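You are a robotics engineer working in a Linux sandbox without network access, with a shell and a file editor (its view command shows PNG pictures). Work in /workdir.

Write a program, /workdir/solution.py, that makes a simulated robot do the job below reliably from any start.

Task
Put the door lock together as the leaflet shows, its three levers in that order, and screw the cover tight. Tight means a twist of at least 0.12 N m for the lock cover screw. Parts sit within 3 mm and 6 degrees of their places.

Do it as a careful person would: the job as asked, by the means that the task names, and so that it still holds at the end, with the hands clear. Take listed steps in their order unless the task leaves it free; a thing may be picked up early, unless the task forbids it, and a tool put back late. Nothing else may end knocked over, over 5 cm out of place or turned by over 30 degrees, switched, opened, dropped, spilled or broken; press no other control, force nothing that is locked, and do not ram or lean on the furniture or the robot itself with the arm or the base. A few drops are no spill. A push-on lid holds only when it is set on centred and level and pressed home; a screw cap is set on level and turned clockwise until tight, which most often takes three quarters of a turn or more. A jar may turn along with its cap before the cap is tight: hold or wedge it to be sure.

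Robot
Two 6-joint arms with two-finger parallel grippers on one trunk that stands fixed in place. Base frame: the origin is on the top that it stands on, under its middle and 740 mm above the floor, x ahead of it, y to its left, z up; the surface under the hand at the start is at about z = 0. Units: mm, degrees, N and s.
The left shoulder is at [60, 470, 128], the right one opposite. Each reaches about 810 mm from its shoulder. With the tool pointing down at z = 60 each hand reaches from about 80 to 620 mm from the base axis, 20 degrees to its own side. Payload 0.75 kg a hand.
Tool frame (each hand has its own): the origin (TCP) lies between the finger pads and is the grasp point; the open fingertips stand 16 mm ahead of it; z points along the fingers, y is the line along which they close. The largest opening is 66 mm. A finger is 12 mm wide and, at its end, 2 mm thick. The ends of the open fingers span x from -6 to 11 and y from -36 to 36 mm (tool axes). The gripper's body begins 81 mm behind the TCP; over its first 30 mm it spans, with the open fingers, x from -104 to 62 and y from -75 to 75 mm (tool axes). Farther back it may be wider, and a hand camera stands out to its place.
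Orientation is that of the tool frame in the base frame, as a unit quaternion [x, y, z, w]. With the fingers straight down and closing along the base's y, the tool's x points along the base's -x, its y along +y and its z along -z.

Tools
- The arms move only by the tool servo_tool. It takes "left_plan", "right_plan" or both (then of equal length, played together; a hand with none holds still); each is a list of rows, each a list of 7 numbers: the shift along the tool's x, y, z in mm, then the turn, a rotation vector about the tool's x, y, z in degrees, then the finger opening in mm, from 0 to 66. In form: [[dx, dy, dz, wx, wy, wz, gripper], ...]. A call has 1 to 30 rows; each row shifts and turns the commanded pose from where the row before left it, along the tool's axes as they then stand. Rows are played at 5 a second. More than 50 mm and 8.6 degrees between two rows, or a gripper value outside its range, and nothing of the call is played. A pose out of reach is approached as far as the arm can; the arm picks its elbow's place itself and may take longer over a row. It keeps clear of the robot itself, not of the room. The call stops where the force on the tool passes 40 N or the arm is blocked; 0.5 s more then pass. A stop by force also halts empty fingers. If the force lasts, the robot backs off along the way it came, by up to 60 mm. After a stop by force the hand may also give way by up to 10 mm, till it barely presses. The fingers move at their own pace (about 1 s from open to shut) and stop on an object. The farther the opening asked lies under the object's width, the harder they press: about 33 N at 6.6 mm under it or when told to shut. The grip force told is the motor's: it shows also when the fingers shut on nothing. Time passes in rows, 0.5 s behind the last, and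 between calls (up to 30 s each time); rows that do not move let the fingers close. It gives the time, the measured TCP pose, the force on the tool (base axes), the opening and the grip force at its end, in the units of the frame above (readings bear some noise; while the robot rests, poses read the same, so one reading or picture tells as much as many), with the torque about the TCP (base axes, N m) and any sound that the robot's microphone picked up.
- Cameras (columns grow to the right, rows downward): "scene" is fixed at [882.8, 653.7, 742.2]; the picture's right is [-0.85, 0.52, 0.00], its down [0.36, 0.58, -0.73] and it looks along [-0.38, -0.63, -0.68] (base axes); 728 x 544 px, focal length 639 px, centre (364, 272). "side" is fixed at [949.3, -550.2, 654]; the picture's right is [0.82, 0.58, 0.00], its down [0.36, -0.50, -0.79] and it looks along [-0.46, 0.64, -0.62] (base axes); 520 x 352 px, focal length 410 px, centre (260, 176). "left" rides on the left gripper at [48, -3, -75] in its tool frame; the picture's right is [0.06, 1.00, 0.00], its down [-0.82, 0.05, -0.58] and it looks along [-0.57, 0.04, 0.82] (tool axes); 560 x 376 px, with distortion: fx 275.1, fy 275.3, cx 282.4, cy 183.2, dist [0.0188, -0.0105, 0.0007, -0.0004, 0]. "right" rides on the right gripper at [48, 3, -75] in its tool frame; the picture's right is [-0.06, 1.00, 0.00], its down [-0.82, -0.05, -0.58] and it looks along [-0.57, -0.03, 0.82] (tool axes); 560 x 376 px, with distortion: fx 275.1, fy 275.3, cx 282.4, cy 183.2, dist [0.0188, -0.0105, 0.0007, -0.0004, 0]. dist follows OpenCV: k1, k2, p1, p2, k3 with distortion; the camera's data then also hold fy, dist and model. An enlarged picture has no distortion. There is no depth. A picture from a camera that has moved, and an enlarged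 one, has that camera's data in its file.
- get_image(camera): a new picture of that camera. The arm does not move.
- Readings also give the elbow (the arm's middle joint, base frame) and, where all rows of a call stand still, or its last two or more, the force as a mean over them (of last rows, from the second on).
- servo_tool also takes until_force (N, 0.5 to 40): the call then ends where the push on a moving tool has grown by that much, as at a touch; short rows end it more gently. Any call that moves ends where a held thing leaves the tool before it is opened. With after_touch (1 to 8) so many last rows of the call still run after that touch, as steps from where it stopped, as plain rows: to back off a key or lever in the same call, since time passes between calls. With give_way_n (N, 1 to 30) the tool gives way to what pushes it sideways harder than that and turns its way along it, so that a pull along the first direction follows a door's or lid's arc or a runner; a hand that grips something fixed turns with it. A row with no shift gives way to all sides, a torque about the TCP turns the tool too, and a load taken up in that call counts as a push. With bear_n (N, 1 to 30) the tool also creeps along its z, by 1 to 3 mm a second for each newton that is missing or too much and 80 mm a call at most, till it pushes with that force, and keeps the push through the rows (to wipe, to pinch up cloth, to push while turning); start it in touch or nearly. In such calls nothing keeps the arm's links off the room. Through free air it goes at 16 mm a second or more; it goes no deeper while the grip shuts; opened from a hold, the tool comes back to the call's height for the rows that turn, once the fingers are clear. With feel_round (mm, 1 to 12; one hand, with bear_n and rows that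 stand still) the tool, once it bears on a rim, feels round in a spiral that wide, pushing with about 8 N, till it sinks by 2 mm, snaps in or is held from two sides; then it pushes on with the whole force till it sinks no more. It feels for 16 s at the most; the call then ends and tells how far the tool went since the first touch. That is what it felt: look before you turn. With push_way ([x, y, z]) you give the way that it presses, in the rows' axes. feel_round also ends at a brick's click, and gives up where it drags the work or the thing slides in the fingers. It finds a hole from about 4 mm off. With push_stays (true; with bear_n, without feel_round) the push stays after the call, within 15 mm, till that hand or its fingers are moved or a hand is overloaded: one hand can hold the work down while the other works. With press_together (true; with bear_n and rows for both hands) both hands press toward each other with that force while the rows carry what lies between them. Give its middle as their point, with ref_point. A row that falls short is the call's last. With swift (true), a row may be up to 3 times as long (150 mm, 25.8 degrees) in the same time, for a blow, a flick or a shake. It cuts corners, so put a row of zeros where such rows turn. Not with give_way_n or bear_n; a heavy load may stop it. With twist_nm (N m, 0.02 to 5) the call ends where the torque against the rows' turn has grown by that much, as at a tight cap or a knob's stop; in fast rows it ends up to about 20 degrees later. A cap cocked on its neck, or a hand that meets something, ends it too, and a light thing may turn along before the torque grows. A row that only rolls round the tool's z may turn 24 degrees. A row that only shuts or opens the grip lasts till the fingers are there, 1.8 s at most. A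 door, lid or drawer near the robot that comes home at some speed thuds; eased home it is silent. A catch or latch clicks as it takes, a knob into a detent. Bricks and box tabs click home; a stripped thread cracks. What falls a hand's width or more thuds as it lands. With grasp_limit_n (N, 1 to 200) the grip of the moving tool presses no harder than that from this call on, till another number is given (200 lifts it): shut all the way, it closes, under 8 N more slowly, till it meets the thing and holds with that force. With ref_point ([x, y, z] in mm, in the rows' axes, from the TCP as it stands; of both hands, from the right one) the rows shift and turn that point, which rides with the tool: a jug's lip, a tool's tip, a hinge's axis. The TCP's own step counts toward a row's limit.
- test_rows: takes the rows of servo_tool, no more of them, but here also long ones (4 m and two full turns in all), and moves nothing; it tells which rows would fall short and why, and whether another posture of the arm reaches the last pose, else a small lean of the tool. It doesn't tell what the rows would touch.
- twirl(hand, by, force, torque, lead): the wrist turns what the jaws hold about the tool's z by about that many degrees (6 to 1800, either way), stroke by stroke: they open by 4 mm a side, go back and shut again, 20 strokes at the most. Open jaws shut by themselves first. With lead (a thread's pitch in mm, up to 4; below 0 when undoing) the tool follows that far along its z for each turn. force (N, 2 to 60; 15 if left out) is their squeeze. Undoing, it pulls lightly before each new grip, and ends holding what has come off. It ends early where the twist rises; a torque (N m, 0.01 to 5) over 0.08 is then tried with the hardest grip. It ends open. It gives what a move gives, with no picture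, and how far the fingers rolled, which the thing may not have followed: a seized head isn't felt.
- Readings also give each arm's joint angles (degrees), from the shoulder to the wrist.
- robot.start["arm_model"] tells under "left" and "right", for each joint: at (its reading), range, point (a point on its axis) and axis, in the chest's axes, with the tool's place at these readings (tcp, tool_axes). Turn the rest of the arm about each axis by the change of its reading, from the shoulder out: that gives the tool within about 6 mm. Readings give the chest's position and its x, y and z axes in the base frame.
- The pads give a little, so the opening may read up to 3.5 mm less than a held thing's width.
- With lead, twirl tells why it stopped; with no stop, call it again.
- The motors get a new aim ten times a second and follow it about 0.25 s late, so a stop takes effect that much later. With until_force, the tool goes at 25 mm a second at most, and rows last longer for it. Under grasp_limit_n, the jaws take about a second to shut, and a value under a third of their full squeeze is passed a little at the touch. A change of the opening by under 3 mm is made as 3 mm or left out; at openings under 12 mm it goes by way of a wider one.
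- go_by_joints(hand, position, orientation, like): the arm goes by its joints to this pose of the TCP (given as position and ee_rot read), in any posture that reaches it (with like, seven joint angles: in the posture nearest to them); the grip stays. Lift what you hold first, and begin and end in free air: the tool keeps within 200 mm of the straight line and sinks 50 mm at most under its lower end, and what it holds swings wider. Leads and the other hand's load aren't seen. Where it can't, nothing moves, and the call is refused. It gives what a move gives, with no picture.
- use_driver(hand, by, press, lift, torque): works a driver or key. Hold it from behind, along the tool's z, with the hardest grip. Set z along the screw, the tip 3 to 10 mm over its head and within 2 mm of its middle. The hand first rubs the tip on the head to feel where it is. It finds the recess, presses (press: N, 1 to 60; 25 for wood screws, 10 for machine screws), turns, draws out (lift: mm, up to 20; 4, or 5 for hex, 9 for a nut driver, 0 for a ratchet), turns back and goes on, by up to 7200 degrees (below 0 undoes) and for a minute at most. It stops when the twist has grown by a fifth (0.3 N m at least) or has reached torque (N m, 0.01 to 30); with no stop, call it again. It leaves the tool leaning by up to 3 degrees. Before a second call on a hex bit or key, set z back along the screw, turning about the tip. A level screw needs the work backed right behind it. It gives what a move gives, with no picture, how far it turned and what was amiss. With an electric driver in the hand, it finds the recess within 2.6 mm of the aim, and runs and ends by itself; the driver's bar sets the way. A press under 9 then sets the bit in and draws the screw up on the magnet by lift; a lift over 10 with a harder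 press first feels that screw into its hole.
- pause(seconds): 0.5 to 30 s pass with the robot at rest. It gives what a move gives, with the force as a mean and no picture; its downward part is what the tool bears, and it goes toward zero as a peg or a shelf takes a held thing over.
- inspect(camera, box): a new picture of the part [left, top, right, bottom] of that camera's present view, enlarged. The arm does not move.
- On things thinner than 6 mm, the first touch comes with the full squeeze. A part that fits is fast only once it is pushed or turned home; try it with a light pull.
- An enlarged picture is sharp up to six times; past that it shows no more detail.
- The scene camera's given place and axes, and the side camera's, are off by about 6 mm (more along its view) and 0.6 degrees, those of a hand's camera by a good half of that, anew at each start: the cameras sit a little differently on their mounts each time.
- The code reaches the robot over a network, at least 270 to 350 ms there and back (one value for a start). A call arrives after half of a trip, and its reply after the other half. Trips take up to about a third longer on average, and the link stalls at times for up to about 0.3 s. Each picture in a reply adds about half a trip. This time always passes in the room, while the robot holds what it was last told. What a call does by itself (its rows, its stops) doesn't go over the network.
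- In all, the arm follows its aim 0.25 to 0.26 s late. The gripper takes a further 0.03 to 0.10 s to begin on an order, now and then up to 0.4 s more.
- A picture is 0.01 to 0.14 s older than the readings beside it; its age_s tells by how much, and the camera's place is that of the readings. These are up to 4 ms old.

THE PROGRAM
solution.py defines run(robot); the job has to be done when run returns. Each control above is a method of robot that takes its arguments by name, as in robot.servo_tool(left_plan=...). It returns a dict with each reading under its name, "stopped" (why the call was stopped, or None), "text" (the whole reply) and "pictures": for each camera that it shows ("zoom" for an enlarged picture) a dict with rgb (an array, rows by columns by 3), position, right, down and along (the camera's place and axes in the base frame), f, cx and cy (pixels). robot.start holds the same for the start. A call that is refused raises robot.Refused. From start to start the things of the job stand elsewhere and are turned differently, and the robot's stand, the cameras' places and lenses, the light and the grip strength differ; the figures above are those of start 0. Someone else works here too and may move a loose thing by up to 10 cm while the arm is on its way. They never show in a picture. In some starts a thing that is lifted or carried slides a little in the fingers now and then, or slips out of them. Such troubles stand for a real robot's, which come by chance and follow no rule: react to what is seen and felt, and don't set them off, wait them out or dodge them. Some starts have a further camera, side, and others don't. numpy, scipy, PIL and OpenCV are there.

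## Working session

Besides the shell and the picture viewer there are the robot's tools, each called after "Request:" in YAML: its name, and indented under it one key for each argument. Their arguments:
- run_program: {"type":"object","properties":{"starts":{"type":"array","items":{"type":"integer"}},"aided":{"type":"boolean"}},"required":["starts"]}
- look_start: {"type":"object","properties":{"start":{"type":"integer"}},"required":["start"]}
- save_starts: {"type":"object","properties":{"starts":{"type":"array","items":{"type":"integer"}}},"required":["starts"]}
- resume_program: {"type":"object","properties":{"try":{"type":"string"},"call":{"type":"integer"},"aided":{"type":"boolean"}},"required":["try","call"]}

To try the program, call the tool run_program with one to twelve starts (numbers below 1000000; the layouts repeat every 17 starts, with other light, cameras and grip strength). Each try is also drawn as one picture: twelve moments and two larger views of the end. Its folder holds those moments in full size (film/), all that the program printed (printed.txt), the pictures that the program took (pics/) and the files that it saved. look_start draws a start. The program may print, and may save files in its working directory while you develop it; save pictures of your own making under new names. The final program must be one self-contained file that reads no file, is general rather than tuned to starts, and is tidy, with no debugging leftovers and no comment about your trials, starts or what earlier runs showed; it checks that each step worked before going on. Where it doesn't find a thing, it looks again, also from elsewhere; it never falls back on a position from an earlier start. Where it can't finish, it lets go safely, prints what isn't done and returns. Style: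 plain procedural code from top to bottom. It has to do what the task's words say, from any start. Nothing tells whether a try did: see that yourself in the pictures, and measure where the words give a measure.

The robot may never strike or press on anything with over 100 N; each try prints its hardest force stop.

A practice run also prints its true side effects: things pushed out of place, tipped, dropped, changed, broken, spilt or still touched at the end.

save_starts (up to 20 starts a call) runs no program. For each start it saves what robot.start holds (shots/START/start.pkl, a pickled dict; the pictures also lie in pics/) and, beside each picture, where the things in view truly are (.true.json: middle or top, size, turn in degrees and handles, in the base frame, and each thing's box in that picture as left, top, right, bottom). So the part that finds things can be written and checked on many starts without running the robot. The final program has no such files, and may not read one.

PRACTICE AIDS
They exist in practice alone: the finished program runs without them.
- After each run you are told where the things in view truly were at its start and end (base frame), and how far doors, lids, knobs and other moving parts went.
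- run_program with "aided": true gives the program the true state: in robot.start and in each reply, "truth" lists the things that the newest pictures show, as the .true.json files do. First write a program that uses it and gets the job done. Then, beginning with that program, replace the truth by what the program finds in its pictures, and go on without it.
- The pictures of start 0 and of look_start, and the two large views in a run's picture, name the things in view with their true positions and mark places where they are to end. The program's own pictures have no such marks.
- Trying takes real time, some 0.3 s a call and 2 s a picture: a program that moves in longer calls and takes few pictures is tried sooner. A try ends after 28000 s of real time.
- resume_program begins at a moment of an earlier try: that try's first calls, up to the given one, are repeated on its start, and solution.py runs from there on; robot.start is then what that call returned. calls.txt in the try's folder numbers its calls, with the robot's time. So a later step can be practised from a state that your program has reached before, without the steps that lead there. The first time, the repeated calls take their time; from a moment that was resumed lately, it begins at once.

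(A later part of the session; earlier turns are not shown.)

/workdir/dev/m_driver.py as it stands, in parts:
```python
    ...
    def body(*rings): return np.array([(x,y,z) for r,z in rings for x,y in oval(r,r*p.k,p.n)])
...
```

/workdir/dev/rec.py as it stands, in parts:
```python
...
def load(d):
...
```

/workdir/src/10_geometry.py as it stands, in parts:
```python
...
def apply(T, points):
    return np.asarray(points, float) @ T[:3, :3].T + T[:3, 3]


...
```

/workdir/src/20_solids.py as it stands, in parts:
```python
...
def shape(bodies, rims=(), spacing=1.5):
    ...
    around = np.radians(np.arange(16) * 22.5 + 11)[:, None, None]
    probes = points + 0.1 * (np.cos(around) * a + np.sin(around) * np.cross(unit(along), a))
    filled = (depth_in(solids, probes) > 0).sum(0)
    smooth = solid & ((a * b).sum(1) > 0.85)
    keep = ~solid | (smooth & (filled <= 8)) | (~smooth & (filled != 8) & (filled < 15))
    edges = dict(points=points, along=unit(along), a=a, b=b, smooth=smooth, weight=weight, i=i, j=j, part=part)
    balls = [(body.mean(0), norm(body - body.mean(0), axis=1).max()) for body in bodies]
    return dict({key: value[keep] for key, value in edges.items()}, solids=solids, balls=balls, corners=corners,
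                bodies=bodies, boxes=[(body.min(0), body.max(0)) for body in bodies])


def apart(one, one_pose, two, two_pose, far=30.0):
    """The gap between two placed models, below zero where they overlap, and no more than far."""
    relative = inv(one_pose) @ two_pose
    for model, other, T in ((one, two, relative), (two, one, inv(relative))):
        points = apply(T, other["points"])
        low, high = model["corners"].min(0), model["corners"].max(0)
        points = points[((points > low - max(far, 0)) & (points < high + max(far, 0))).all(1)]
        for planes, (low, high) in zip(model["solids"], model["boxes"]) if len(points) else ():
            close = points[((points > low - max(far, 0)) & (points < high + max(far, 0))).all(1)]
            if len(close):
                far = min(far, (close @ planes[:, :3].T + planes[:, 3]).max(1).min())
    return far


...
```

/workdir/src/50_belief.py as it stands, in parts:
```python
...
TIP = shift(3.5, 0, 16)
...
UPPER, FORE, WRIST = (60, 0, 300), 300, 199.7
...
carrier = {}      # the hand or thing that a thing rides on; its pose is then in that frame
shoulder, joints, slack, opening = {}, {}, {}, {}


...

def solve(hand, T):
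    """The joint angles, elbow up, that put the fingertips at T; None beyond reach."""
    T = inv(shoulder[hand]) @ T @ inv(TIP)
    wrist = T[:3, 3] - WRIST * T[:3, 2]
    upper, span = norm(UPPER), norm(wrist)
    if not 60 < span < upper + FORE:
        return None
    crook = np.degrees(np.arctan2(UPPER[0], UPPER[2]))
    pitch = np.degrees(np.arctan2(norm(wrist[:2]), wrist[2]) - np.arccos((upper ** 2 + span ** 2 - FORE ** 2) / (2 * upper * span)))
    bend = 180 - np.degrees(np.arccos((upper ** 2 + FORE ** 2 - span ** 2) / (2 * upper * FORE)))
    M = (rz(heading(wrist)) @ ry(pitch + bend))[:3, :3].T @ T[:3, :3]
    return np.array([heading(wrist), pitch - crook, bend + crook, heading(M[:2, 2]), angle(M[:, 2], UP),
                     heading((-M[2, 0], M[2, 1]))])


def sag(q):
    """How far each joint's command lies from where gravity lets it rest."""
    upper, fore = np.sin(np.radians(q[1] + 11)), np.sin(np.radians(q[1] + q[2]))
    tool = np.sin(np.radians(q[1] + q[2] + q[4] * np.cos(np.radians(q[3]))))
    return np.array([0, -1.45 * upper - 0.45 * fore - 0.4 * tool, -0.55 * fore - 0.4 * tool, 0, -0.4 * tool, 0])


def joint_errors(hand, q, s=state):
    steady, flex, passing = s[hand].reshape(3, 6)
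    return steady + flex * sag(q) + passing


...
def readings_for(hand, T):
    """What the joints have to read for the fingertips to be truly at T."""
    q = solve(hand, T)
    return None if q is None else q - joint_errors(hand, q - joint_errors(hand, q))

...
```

```bash
cd /workdir; cat src/72_find.py src/75_paths.py; cat dev/x.py dev/load.py dev/rec.py; cat solution.py
```

```text
# ---------------------------------------------------------------- finding things

MIDDLES = {name: (model["corners"].min(0) + model["corners"].max(0)) / 2 for name, model in MODELS.items()}
SIZES = {name: norm(model["corners"] - MIDDLES[name], axis=1).max() for name, model in MODELS.items()}
SURE, LIKELY = 0.68, {"leaflet": 0.3, "parts board": 0.36, "tool board": 0.36, "case": 0.45, "driver": 0.45}
HEIGHTS = {"case": 25, "parts board": 9, "tool board": 9, "leaflet": 0, "driver": 105}


def lying(name, point, attitude, yaw):
    """A thing in this attitude with its middle over the point."""
    if name in HEIGHTS:
        return shift(*point[:2], 12 * (name == "driver")) @ rz(yaw)
    return shift(*point) @ rz(yaw) @ attitude @ shift(*-MIDDLES[name])


def known_parts(name):
    return [(MODELS[other], place(other)) for other in things() if other not in FURNITURE[:3] + [name]]


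def spots(name, view, middle, reach):
    """Places within reach of middle that look most like the thing, the best first."""
    if name == "leaflet":
        return [np.array([middle[0], y, 0]) for y in (0, 80, -80, 160, -160)]
    middle, grain = np.r_[middle[:2], HEIGHTS.get(name, 13)], float(np.clip(SIZES[name] / 20, 1.2, 6))
    flat = flatten(view, middle, reach + SIZES[name], grain, known_parts(name))
    poses = [lying(name, middle, np.eye(4), yaw) for yaw in range(0, 360, 360 if name in SCREWS else 10)]
    found = sweep(flat, name, poses, reach, 40, False)
    points = [(score, shift(*apply(T, MIDDLES[name])[:2], middle[2])) for score, T in found]
    return [T[:3, 3] for _, T in distinct(points, 10 if SIZES[name] < 16 else 6, 8 + 0.3 * SIZES[name], 1)]


def rested(name, T, eye):
    """T slid down the line of sight until the thing rests on the bench or the furniture."""
    ray = unit(apply(T, MIDDLES[name]) - eye)
    scene = [(MODELS[other], place(other), radius_of(other)) for other in FURNITURE[:3] if other in state]
    T = shift(*ray * (60 - corners_of(name, T)[:, 2].min()) / ray[2]) @ T
    for _ in range(7):
        T = shift(*ray * room(MODELS[name], T, scene)) @ T
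    return T


def rated(name, view, T, spread, prior):
    """Fit a thing from T: its score, pose and information."""
    others = neighbours(name, T)
    T, info = fit(MODELS[name], T, view, prior, spread, others)
    share, length = support(MODELS[name], T, view, others)
    whole = support(MODELS[name], T, dict(view, blinds=[]))[1]
    return share * (0.4 + 0.6 * painted(name, T, view)) * min(1, 0.3 + length / max(whole, 1)), T, info


def first_spread(name):
    return (25, 25, 0.2, 0.05, 0.05, 8) if name in FURNITURE else (8, 8, 2, 3, 3, 15) if name == "driver" else (8, 8, 5, 15, 15, 15)


def search(name, view, point, attitudes):
    """The best fit of a thing near the point, in any of these attitudes and at any turn."""
    size, eye = SIZES[name], view["pose"][:3, 3]
    grain, reach = float(np.clip(size / 36, 0.45, 3.5)), min(8 + 0.35 * size, 45)
    flat = flatten(view, point, 1.15 * size + reach, grain, known_parts(name))
    yaws = np.arange(76, 105, 4) if name == "leaflet" else np.arange(0, 360, max(np.degrees(3 * grain / size), 4))
    poses = [lying(name, point, attitude, yaw) for attitude in attitudes for yaw in yaws]
    prior = np.diag(1 / np.array(first_spread(name)) ** 2)
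    starts = [T if name in HEIGHTS else rested(name, T, eye) for _, T in sweep(flat, name, poses, reach, 6)]
    return max((rated(name, view, T, 2 * grain, prior) for T in starts), key=lambda item: item[0])


def find_with(name, camera, middle, reach):
    """Look for a thing around middle with one camera, and enter it if it is there."""
    size, results = SIZES[name], []
    wide = zoom(camera, np.r_[middle[:2], HEIGHTS.get(name, 13)] + fence(reach, reach, 0), size / 2)
    points = [point for point in spots(name, wide, middle, reach)
              if not any(norm(point[:2] - other[:2]) < 12 for other in now["mistaken"].get(name, []))]
    for point in points:
        view = wide if name == "leaflet" else zoom(camera, point, 14 + 1.35 * size)
        results.append((*search(name, view, point, ATTITUDES[name][0]), view, point))
        if results[-1][0] > SURE:
            break
    results.sort(key=lambda item: -item[0])
    for *_, view, point in results[:3]:
        if len(ATTITUDES[name]) > 1 and max(item[0] for item in results) < SURE:
            results.append((*search(name, view, point, ATTITUDES[name][1]), view, point))
    score, T, info, view, _ = max(results, key=lambda item: item[0], default=(0,) * 5)
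    if score < LIKELY.get(name, 0.55):
        return False
    enter(name, view, T, info)
    return True


def enter(name, view, T, info):
    believe(name, T, first_spread(name))
    accept(name, view, T, info)


def zones_for(name):
    """The middles of the bench's quarters, the one where the thing is expected first."""
    if name == "leaflet":
        return [np.array([180, 0, 0])]
    side = 0 if name == "case" else 1 if name in ("tool board", "driver", "cover", *SCREWS) else -1
    return [np.array([475, y, 0]) for y in sorted((-270, 0, 300), key=lambda y: abs(y - 280 * side))]


def fixed_cameras():
    return [camera for camera in now["robot"].start["pictures"] if camera not in HANDS]


def find_from_afar(name, zones):
    return any(find_with(name, camera, middle, 190) for middle in zones for camera in fixed_cameras())
# ---------------------------------------------------------------- keeping clear


def load_of(hand):
    return next((name for name in things() if carrier[name] == hand), None)


def surroundings(*left_out):
    """The placed models of everything that does not ride on a hand."""
    return [(MODELS[name], place(name), radius_of(name)) for name in things()
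            if not set(chain(name)) & {*HANDS, *left_out}]


def room(model, T, scene, far=30.0):
    """The gap between a placed model and the bench or anything in the scene."""
    corners = apply(T, model["corners"])
    low, high = corners.min(0), corners.max(0)
    far = min(far, low[2])
    for other, pose, radius in scene:
        if (pose[:3, 3] + radius + max(far, 0) > low).all() and (pose[:3, 3] - radius - max(far, 0) < high).all():
            far = apart(model, T, other, pose, far)
    return far


def arm_room(hand, q):
    """The gap between the arm's links and the leaflet, the one thing tall enough to meet them."""
    if "leaflet" not in state:
        return 100.0
    elbow, wrist, fingertips = links(hand, q)
    knots = [shoulder[hand][:3, 3], elbow[:3, 3], wrist[:3, 3], apply(fingertips, (0, 0, -150))]
    points = apply(inv(place("leaflet")), np.vstack([np.linspace(a, b, 16) for a, b in zip(knots, knots[1:])]))
    edges = MODELS["leaflet"]["points"][::2]
    return np.sqrt(((points[:, None] - edges) ** 2).sum(2).min()) - 40


def strain(hand, T):
    """0 for a pose that the arm holds with ease, rising to 1 at the limits of its reach and joints."""
    q = readings_for(hand, T)
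    if q is None:
        return np.inf
    margin = np.minimum(q - LIMITS[0], LIMITS[1] - q).min()
    return max(0.0, (58 - q[2]) / 32, 1 - margin / 12, (32 - q[4]) / 18)


def raised(q, degrees):
    return q + np.array([0, -1, 0.2, 0, 0.8, 0]) * degrees


def travel(hand, T, width=None):
    """Go to T by the joints, as high above the things as it takes."""
    goal = readings_for(hand, T)
    if goal is None:
        raise Trouble("the %s hand cannot reach that far" % hand)
    scene, load = surroundings(), load_of(hand)
    model = gripper(round(max(width or opening[hand], width_of(hand))))

    def free(q):
        pose = links(hand, q + joint_errors(hand, q))[2]
        least = room(model, pose, scene)
        return room(MODELS[load], pose @ state[load], scene, least) if load else least

    needed, best = min(free(joints[hand]) - 1, free(goal) - 1, 20), None
    for lift in (0, 4, 8, 14, 22, 32):
        knots = [joints[hand], raised(joints[hand], lift), raised(goal, lift), goal] if lift else [joints[hand], goal]
        path = [q for a, b in zip(knots, knots[1:]) for q in joint_path(hand, a, b)]
        least = min(map(free, path))
        if best is None or least > best[0]:
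            best = least, path
        if least >= needed:
            break
    if play(hand, best[1], width)["stopped"]:
        raise Trouble("the %s arm was stopped on its way" % hand)


def park(hand):
    travel(hand, shift(330, 560 * np.sign(shoulder[hand][1, 3]), 200) @ DOWN)


def facing_pose(hand, point, lean, roll):
    """The hand at the point, leaning outward from its shoulder and rolled about its own axis."""
    return shift(*point) @ rz(heading(point - shoulder[hand][:3, 3])) @ ry(-lean) @ rz(roll) @ DOWN


def lookout(hand, point, distance, roll=0.0):
    """A free pose from which the hand's camera sees the point past the open fingers, from about that far."""
    scene, choices = surroundings(), []
    for farther, lean, rolled in itertools.product((0, 30, 70, 120), range(0, 50, 8), (0, -40, 40, 180)):
        T = facing_pose(hand, point, lean, roll + rolled) @ shift(-0.14 * (distance + farther) + 22, 0, 90 - distance - farther)
        cost = strain(hand, T)
        if cost < 0.8:
            choices.append((cost + lean / 40 + farther / 40 + abs(rolled) / 60, T))
    for _, T in sorted(choices, key=lambda item: item[0]):
        if room(gripper(66), T, scene) >= 24 and arm_room(hand, readings_for(hand, T)) > 5:
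            return T
    raise Trouble("the %s hand finds no place to look from" % hand)


"""Development only: the source pieces plus logging helpers, for experiments run as solution.py."""
import sys; sys.path.insert(0,'/workdir/dev')
from load import *
import time,pickle,traceback
LOG=None
def log(*a):
    global LOG
    if LOG is None: LOG=open('log.txt','w')
    print('%6.1f'%(now['reading']['time_s'] if 'reading' in now else 0),*[np.round(x,2) if isinstance(x,(float,np.ndarray)) else x for x in a],file=LOG,flush=True)
NAMES={'rim lock case':'case','latch bolt':'latch','latch spring':'spring','spindle follower':'follower','dead bolt':'dead bolt','brass lock lever':'brass lever','blued lock lever':'blued lever','copper lock lever':'copper lever','lock cover':'cover','lock leaflet':'leaflet','short screwdriver':'driver','lock cover board':'tool board','lock parts board':'parts board','lock cover screw':'screw'}
def flat_of(T): return np.r_[T[:3,3],heading(T[:3,0]),angle(T[:3,2],UP)]
shots=[0]
def snap(view,names,tag=''):
    im=draw(view,[(MODELS[n],place(n)) for n in names if n in state],1)
    shots[0]+=1; cv2.putText(im,'%d %s'%(shots[0],tag),(4,16),0,.5,(255,255,0),1); Image.fromarray(im).save('v%03d.jpg'%shots[0],quality=88)
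_accept=accept; __all__=None; del __all__
def accept(name,view,T,info):
    step=gap(place(name),T); s=_accept(name,view,T,info)
    log('  saw',name,view['camera'],'step',step,'surprise %.0f'%s,'support %.2f'%support(MODELS[name],place(name),view,neighbours(name))[0]); return s
import load as _l; _l.accept=accept
def seed(robot):
    """Park, calibrate, and take the furniture from the truth."""
    wake(robot)
    for h in HANDS: park(h); calibrate_fingers(h)
    truth=list(robot.start['truth'])
    for cam in robot.start['pictures']:
        if cam not in HANDS: truth+=[t for t in robot.get_image(camera=cam)['truth'] if t['name'] not in [u['name'] for u in truth]]
    for t in truth:
        if NAMES.get(t['name']) in FURNITURE: believe(NAMES[t['name']],truth_pose(t),(2,2,.2,.05,.05,1))
        if NAMES.get(t['name'])=='driver': believe('driver',shift(*t['centre'][:2],12)@rz(t['yaw']+95),(5,5,2,2,2,5))
    for cam in robot.start['pictures']:
        if cam in HANDS: continue
        for n in FURNITURE[:3]:
            if n in state: observe(n,zoom(cam,corners_of(n),20),.35)
    return truth
def tell(h,tag=''):
    r=now['reading']; log(tag,h,tip(h)[:3,3],'F',np.array(r[h+'_contact_force']),'M',np.array(r[h+'_wrist_torque']),'w',r[h+'_gripper_width'],r[h+'_grasp_force'],r['stopped'])
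def traced(fn,fmt):
    """Replace a source function by one that logs its result."""
    f=getattr(_l,fn)
    def g(*a,**k):
        r=f(*a,**k); fmt(r,*a,**k); return r
    setattr(_l,fn,g); globals()[fn]=g
traced('search',lambda r,name,view,point,att: log('    search',name,view['camera'],point[:2].round(),len(att),'score %.2f'%r[0],flat_of(r[1])))
def tile(view,name,tag=''):
    im=cv2.resize(draw(view,[(MODELS[name],place(name))],2,crop=30),(280,210),interpolation=cv2.INTER_AREA); cv2.putText(im,tag,(3,12),0,.4,(255,255,0),1); return im
"""Development only: runs the source pieces in one namespace."""
import glob,sys
sys.path.insert(0,'/workdir/dev'); sys.path.insert(0,'/workdir')
for _f in sorted(glob.glob('/workdir/src/*.py')): exec(compile(open(_f).read(),_f,'exec'))
from PIL import Image
from mont import mont
import rec
np.set_printoptions(precision=2,suppress=True,linewidth=170)
def draw(view,items,k=1,others=(),im=None,crop=None):
    im=cv2.resize(view['rgb'],None,fx=k,fy=k,interpolation=cv2.INTER_CUBIC) if im is None else im
    allp=[]
    for n,(m,T) in enumerate(items):
        s=showing(m,T,view,others); px=(project(view,apply(T,m['points'][s]))+.5)*k-.5; allp.append(px)
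        for p in px: cv2.circle(im,(int(p[0]*16),int(p[1]*16)),10,[(255,0,0),(0,255,0),(0,255,255),(255,0,255)][n%4],-1,cv2.LINE_AA,4)
    if crop and len(np.vstack(allp)):
        p=np.vstack(allp); c=(p.min(0)+p.max(0))/2; s=max((p.max(0)-p.min(0))*[1,1.33])/2+crop
        im=cv2.getRectSubPix(im,(int(2*s),int(1.5*s)),tuple(map(float,c)))
    return im
def ortho(view,T,z,xr,yr,k,grid=10):
    xs=np.arange(xr[0],xr[1],1/k); ys=np.arange(yr[1],yr[0],-1/k); X,Y=np.meshgrid(xs,ys)
    px=project(view,apply(T,np.stack([X,Y,0*X+z],-1))).astype(np.float32)
    im=cv2.remap(view['rgb'],px[...,0],px[...,1],cv2.INTER_CUBIC)
    im=(255*(im/255.)**.7).astype(np.uint8)
    for x in np.arange(np.ceil(xr[0]/grid)*grid,xr[1],grid):
        cv2.putText(im,'%d'%x,(int((x-xr[0])*k)-8,12),0,.4,(255,0,0),1)
        for y in np.arange(np.ceil(yr[0]/grid)*grid,yr[1],grid):
            cv2.drawMarker(im,(int(round((x-xr[0])*k)),int(round((yr[1]-y)*k))),(255,0,0),0,5,1)
    for y in np.arange(np.ceil(yr[0]/grid)*grid,yr[1],grid): cv2.putText(im,'%d'%y,(0,int((yr[1]-y)*k)+4),0,.4,(255,0,0),1)
    return im
def truth_pose(t): return shift(t['centre'][0],t['centre'][1],0)@rz(t['yaw'])
"""Development only: records all calls of a try, and loads them again with their pictures."""
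import pickle,glob,os,time
import numpy as np
class Rec:
    def __init__(s,robot):
        s._r=robot; s.start=robot.start; s.Refused=robot.Refused; s._f=open('log.pkl','wb'); s._put('start',{},robot.start); s.tag=None
    def _put(s,name,k,r):
        r=dict(r); r['pictures']={c:{a:b for a,b in p.items() if a!='rgb'} for c,p in r.get('pictures',{}).items()}
        pickle.dump((name,k,r,getattr(s,'tag',None) if name!='start' else None),s._f); s._f.flush()
    def __getattr__(s,name):
        if name.startswith('_'): raise AttributeError(name)
        def call(**k):
            r=getattr(s._r,name)(**k); s._put(name,k,r); return r
        return call
def load(d):
    L=[]
    with open(d+'/log.pkl','rb') as f:
        while True:
            try: L.append(pickle.load(f))
            except (EOFError,pickle.UnpicklingError): break
    files=sorted(glob.glob(d+'/pics/*.png'),key=lambda f:int(os.path.basename(f).split('_')[0]))
    for n,k,r,t in L:
        for c,p in r['pictures'].items():
            f=[x for x in files if x.endswith('_'+c+'.png')]
            if f: p['file']=f[0]; files.remove(f[0])
    return L
def rgb(p):
    from PIL import Image
    if 'rgb' not in p: p['rgb']=np.array(Image.open(p['file']).convert('RGB'))
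    return p
import sys; sys.path.insert(0,'/workdir/dev')
from x import *
def run(robot):
    robot=rec.Rec(robot); wake(robot); ims=[]
    for h in HANDS: park(h)
    log(now['cast'])
    truth=list(robot.start['truth'])
    for cam in fixed_cameras(): truth+=[t for t in robot.get_image(camera=cam)['truth'] if t['name'] not in [u['name'] for u in truth]]
    pickle.dump(truth,open('truth.pkl','wb'))
    traced('enter',lambda r,name,view,T,info: ims.append(tile(view,name,name)))
    for name in ['leaflet','case','parts board','tool board','driver','cover',*LEVERS[::-1],'dead bolt','latch','follower','spring',*SCREWS]:
        robot.tag={'name':name}; t0=time.process_time()
        ok=find_from_afar(name,zones_for(name)[:1])
        tr=[t for t in truth if NAMES.get(t['name'])==name.replace('first ','').replace('second ','')]
        if ok:
            e,t=min([(norm(np.array(t['centre'][:2])-apply(place(name),MIDDLES[name])[:2]),t['yaw']) for t in tr] or [(-1,0)])
            log('RESULT',name,'err %.0f'%e,'yaw %.0f'%wrap(t-flat_of(place(name))[3]),flat_of(place(name)),'cpu %.1f'%(time.process_time()-t0))
        else: log('RESULT',name,'MISSING',[t['centre'] for t in tr]); ims.append(np.zeros((210,280,3),np.uint8))
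    mont(ims,'found.png',8,None)
```

View /workdir/start0/pics/000_scene.png

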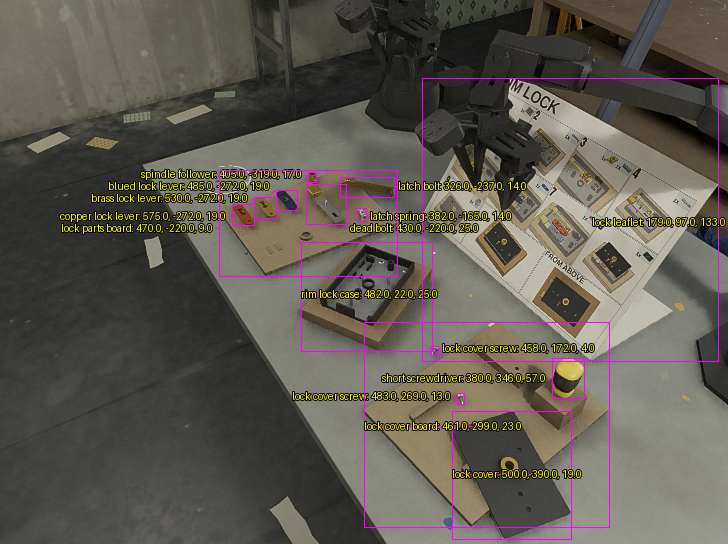

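View /workdir/m1.png

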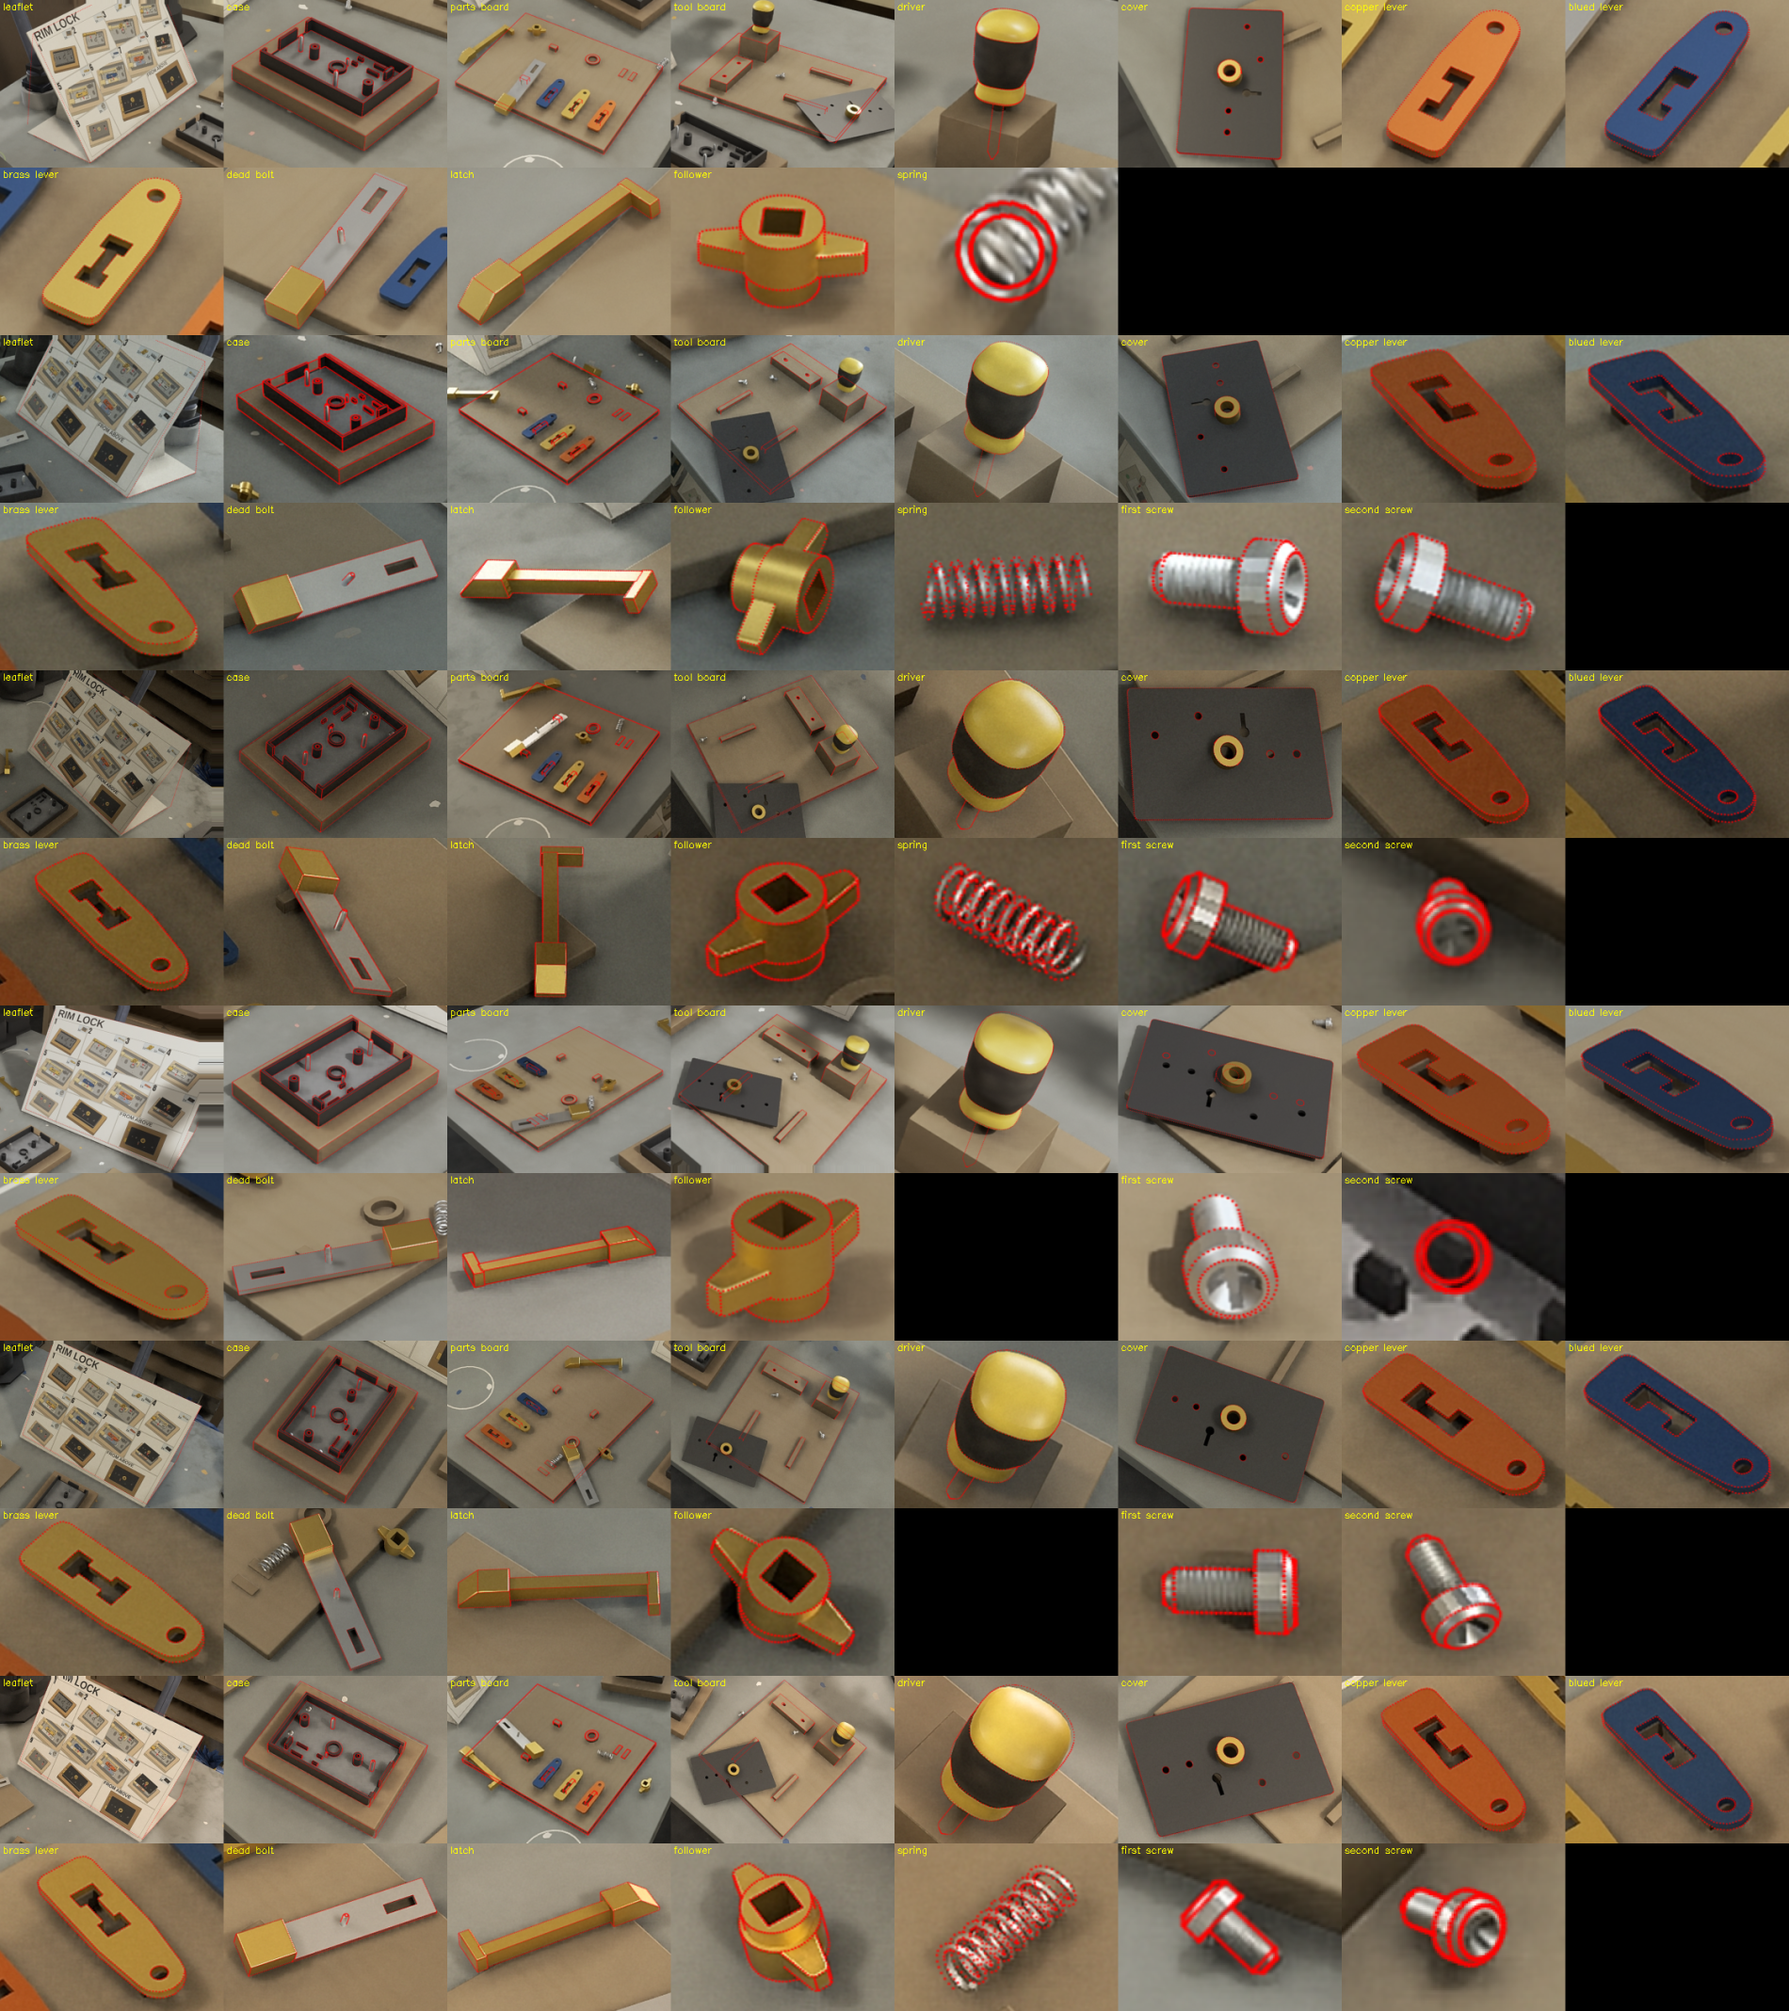

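```bash
cd /workdir; cat dev/layout.py; cat mont.py; ls runs; ls shots/0; python -c "
import json
for t in json.load(open('shots/0/pics/000_scene.true.json')): print(t)
" 2>&1 | head -40
```

```text
from load import *
import json
def things(s):
    T={}
    for f in glob.glob(f'/workdir/shots/{s}/pics/*.true.json'):
        for t in json.load(open(f))['things']: T[(t['name'],tuple(t['centre']))]=t
    return list(T.values())
def poly(t,grow=0):
    a,b=t['size'][0]/2+grow,t['size'][1]/2+grow
    return apply(truth_pose(t),[(a,b,0),(-a,b,0),(-a,-b,0),(a,-b,0)])[:,:2]
def hit(p,q): return cv2.intersectConvexConvex(p.astype(np.float32),q.astype(np.float32))[0]>0
if __name__=='__main__':
  ims=[]
  for s in range(17):
    im=np.full((330,480,3),255,np.uint8); f=lambda p:np.int32(np.c_[240-np.array(p)[:,1]*.5,(720-np.array(p)[:,0])*.5])
    T=things(s); obst=[]
    for t in T:
        if t['centre'][2]<-5 or abs(t['centre'][1])>600 or t['centre'][0]>700: continue
        col=(0,0,255) if 'case' in t['name'] else (120,120,120) if 'board' in t['name'] or 'leaf' in t['name'] else (200,120,0)
        cv2.polylines(im,[f(poly(t))],True,col,1)
        if 'case' in t['name']: case=t; cv2.line(im,*f(apply(truth_pose(t),[(0,0,0),(95,0,0)])),col,1)
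        elif 'screw' not in t['name'] or t['centre'][2]<6: obst.append(poly(t,4))
    out=[]
    for sh,col in(((60,-470),(255,0,0)),((60,470),(0,160,0))):
        cv2.circle(im,f([sh])[0],int(555*.5),col,1)
        row=[]
        for yaw in (0,25,50,70,90,130):
            c=sorted(((np.hypot(x-sh[0],y-sh[1]),x,y) for x in range(330,560,5) for y in range(-150,200,5)))
            for d,x,y in c:
                P=poly(dict(case,centre=[x,y,0],yaw=yaw))
                if -140<y<190 and not any(hit(P,q) for q in obst): break
            row.append(int(d))
            if yaw==50: cv2.polylines(im,[f(P)],True,col,1)
        out.append(row)
    print(s,case['yaw'],out); cv2.putText(im,str(s),(5,20),0,.7,(0,0,0),2); ims.append(im)
  mont(ims,'/workdir/m1.png',5,384)
import sys, numpy as np, cv2
from PIL import Image
def mont(files,out,cols=2,w=None):
    ims=[np.array(Image.open(f).convert('RGB')) if isinstance(f,str) else f for f in files]
    W=w or max(i.shape[1] for i in ims)
    ims=[cv2.resize(i,(W,int(i.shape[0]*W/i.shape[1])),interpolation=cv2.INTER_AREA if W<i.shape[1] else cv2.INTER_CUBIC) for i in ims]
    H=max(i.shape[0] for i in ims)
    rows=(len(ims)+cols-1)//cols
    M=np.zeros((rows*H,cols*W,3),np.uint8)
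    for k,i in enumerate(ims):
        M[(k//cols)*H:(k//cols)*H+i.shape[0],(k%cols)*W:(k%cols+1)*W]=i
    Image.fromarray(M).save(out)
if __name__=='__main__':
    mont(sys.argv[4:],sys.argv[1],int(sys.argv[2]),int(sys.argv[3]) or None)
002_start6
003_start0
004_start0
004_start18
005_start0
006_start1
006_start13
006_start4
006_start6
007_start0
007_start1
007_start3
008_start0
009_start0
009_start5
010_start0
011_start19
011_start21
011_start22
011_start25
011_start29
011_start30
pics
start.pkl
time_s
things
```

```bash
cd /workdir; python - <<'E'
import re
p='src/50_belief.py'; s=open(p).read()
a=s.index('def solve(hand, T):'); b=s.index('def sag(q):')
s=s[:a]+'''def solve(hand, T):
    """The joint angles, elbow up, that put the fingertips at T, or at each pose of a stack; nan beyond reach."""
    T = inv(shoulder[hand]) @ T @ inv(TIP)
    x, y, z = np.moveaxis(T[..., :3, 3] - WRIST * T[..., :3, 2], -1, 0)
    upper, span, crook = norm(UPPER), np.sqrt(x * x + y * y + z * z), np.arctan2(UPPER[0], UPPER[2])
    span = np.where((span > 60) & (span < upper + FORE), span, np.nan)
    pitch = np.arctan2(np.hypot(x, y), z) - np.arccos((upper ** 2 + span ** 2 - FORE ** 2) / (2 * upper * span))
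    bend, yaw = np.arccos((span ** 2 - upper ** 2 - FORE ** 2) / (2 * upper * FORE)), np.arctan2(y, x)
    c, s, u, v = np.cos(pitch + bend), np.sin(pitch + bend), np.cos(yaw), np.sin(yaw)
    M = np.moveaxis(np.array([[c * u, c * v, -s], [-v, u, 0 * u], [s * u, s * v, c]]), (0, 1), (-2, -1)) @ T[..., :3, :3]
    return np.degrees(np.stack([yaw, pitch - crook, bend + crook, np.arctan2(M[..., 1, 2], M[..., 0, 2]),
                                np.arccos(M[..., 2, 2].clip(-1, 1)), np.arctan2(M[..., 2, 1], -M[..., 2, 0])], -1))


'''+s[b:]
s=s.replace('''    return None if q is None else q - joint_errors(hand, q - joint_errors(hand, q))''','''    if np.isnan(q).any():
        raise Trouble("the %s hand cannot reach that far" % hand)
    return q - joint_errors(hand, q - joint_errors(hand, q))''')
s=s.replace('''shoulder, joints, slack, opening = {}, {}, {}, {}
''','''shoulder, joints, opening = {}, {}, {}
command, bias, doubt = {}, {}, {}    # per joint: its present aim, the middle of its dead band and that middle's variance


class Trouble(Exception):
    """A step did not go as it should."""
''')
open(p,'w').write(s)
p='src/20_solids.py'; s=open(p).read()
s=s.replace('''bodies=bodies, boxes=[(body.min(0), body.max(0)) for body in bodies])''','''bodies=bodies, boxes=[(body.min(0), body.max(0)) for body in bodies], skin=np.vstack([points[keep], corners]))''')
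s=s.replace('''points = apply(T, other["points"])''','''points = apply(T, other["skin"])''')
open(p,'w').write(s)
E
cat > dev/an7.py <<'E'
from load import *
# joint stiffness from logged pressing: command - reading against J^T F
import sys
for d in sys.argv[1:]:
    L=rec.load('/workdir/runs/'+d)
    for n,k,r,t in L[:400]:
        if n=='servo_tool':
            h='right' if 'right_plan' in k else 'left'
            F=np.array(r[h+'_contact_force'])
            if norm(F)>5: print(n,len(k[h+'_plan']),{a:b for a,b in k.items() if 'plan' not in a},np.round(np.sum(k[h+'_plan'],0)[:3],1),r[h+'_position'],F,r[h+'_wrist_torque'],r['stopped'])
E
cd dev; python an7.py 010_start0 | cut -c1-220
```

```text
servo_tool 23 {} [-345.1  483.1   64. ] [439.2, -20.6, 203.9] [-3.7 -5.4 -2.1] [-0.06, -0.03, 0.03] None
servo_tool 3 {} [35.6 30.4 15.9] [419.5, -6.0, 89.8] [4.6 5.2 0. ] [-0.03, 0.01, 0.02] None
servo_tool 5 {} [ 3.3 -7.8 46.2] [429.7, 0.4, 56.7] [-3.6 -4.2  0.4] [-0.07, 0.02, -0.04] None
servo_tool 2 {} [4.3 2.6 3.3] [431.1, 1.5, 54.3] [3.7 2.2 5.2] [-0.02, 0.13, 0.01] None
servo_tool 2 {} [5.  1.4 2.8] [430.6, 1.5, 54.3] [5.6 5.  2.9] [-0.05, 0.04, -0.16] None
servo_tool 4 {} [  8.6  16.5 -11.7] [417.9, -3.8, 53.9] [9.9 6.8 1.1] [-0.03, 0.3, 0.02] None
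servo_tool 4 {} [11.6 12.8 -2.8] [406.6, -8.9, 53.9] [10.6  5.5  0.5] [0.08, 0.26, -0.05] None
servo_tool 4 {} [11.8 13.6 -3.2] [392.8, -12.8, 54.5] [9.7 3.2 1.7] [0.06, 0.04, -0.08] None
servo_tool 4 {} [12.  12.9 -4.1] [374.9, -13.8, 54.8] [7.6 1.2 0.2] [0.07, 0.14, -0.1] None
servo_tool 1 {} [-0. -0.  0.] [372.4, -11.9, 56.7] [7.8 1.1 1.8] [-0.02, -0.05, 0.0] None
servo_tool 2 {} [0 0 3] [400.1, -217.0, 27.0] [-0.8 -1.2  7.7] [-0.01, 0.11, -0.01] None
servo_tool 2 {} [0 0 3] [400.1, -217.0, 26.9] [-3.  -3.2 12.7] [-0.1, 0.14, 0.05] None
servo_tool 2 {} [0 0 3] [400.2, -216.9, 26.9] [-4.2 -4.2 17.2] [-0.12, 0.19, -0.01] None
servo_tool 2 {} [ 0  0 -3] [400.3, -216.8, 26.9] [-3.2 -4.2 14.4] [-0.11, 0.18, 0.01] None
servo_tool 2 {} [ 0  0 -3] [400.3, -216.8, 27.0] [-2.2 -2.2  8.5] [-0.04, 0.04, 0.04] None
servo_tool 12 {'bear_n': 5} [0 0 0] [401.1, -216.2, 26.9] [-1.1 -1.6  9.1] [0.01, 0.0, 0.0] None
servo_tool 2 {} [-5.1 -2.1  0.1] [467.3, -329.0, 19.9] [-4.5 -3.5  1.2] [-0.05, -0.01, 0.06] None
servo_tool 3 {} [-3.9  0.1  0.1] [468.1, -327.4, 20.3] [-3.4 -3.9  1. ] [0.0, -0.02, 0.03] None
servo_tool 3 {} [-4.  -2.1  0.1] [469.2, -321.2, 20.6] [-4.2 -4.8  2.3] [0.0, -0.01, 0.05] None
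servo_tool 3 {} [-3.8  0.1  0.1] [469.2, -321.0, 20.6] [-4.8 -5.4  2.7] [0.04, -0.01, -0.01] None
servo_tool 4 {} [-3.9 -0.9  0.1] [470.2, -316.6, 21.1] [-4.4 -4.9  2.7] [0.07, -0.04, 0.05] None
```

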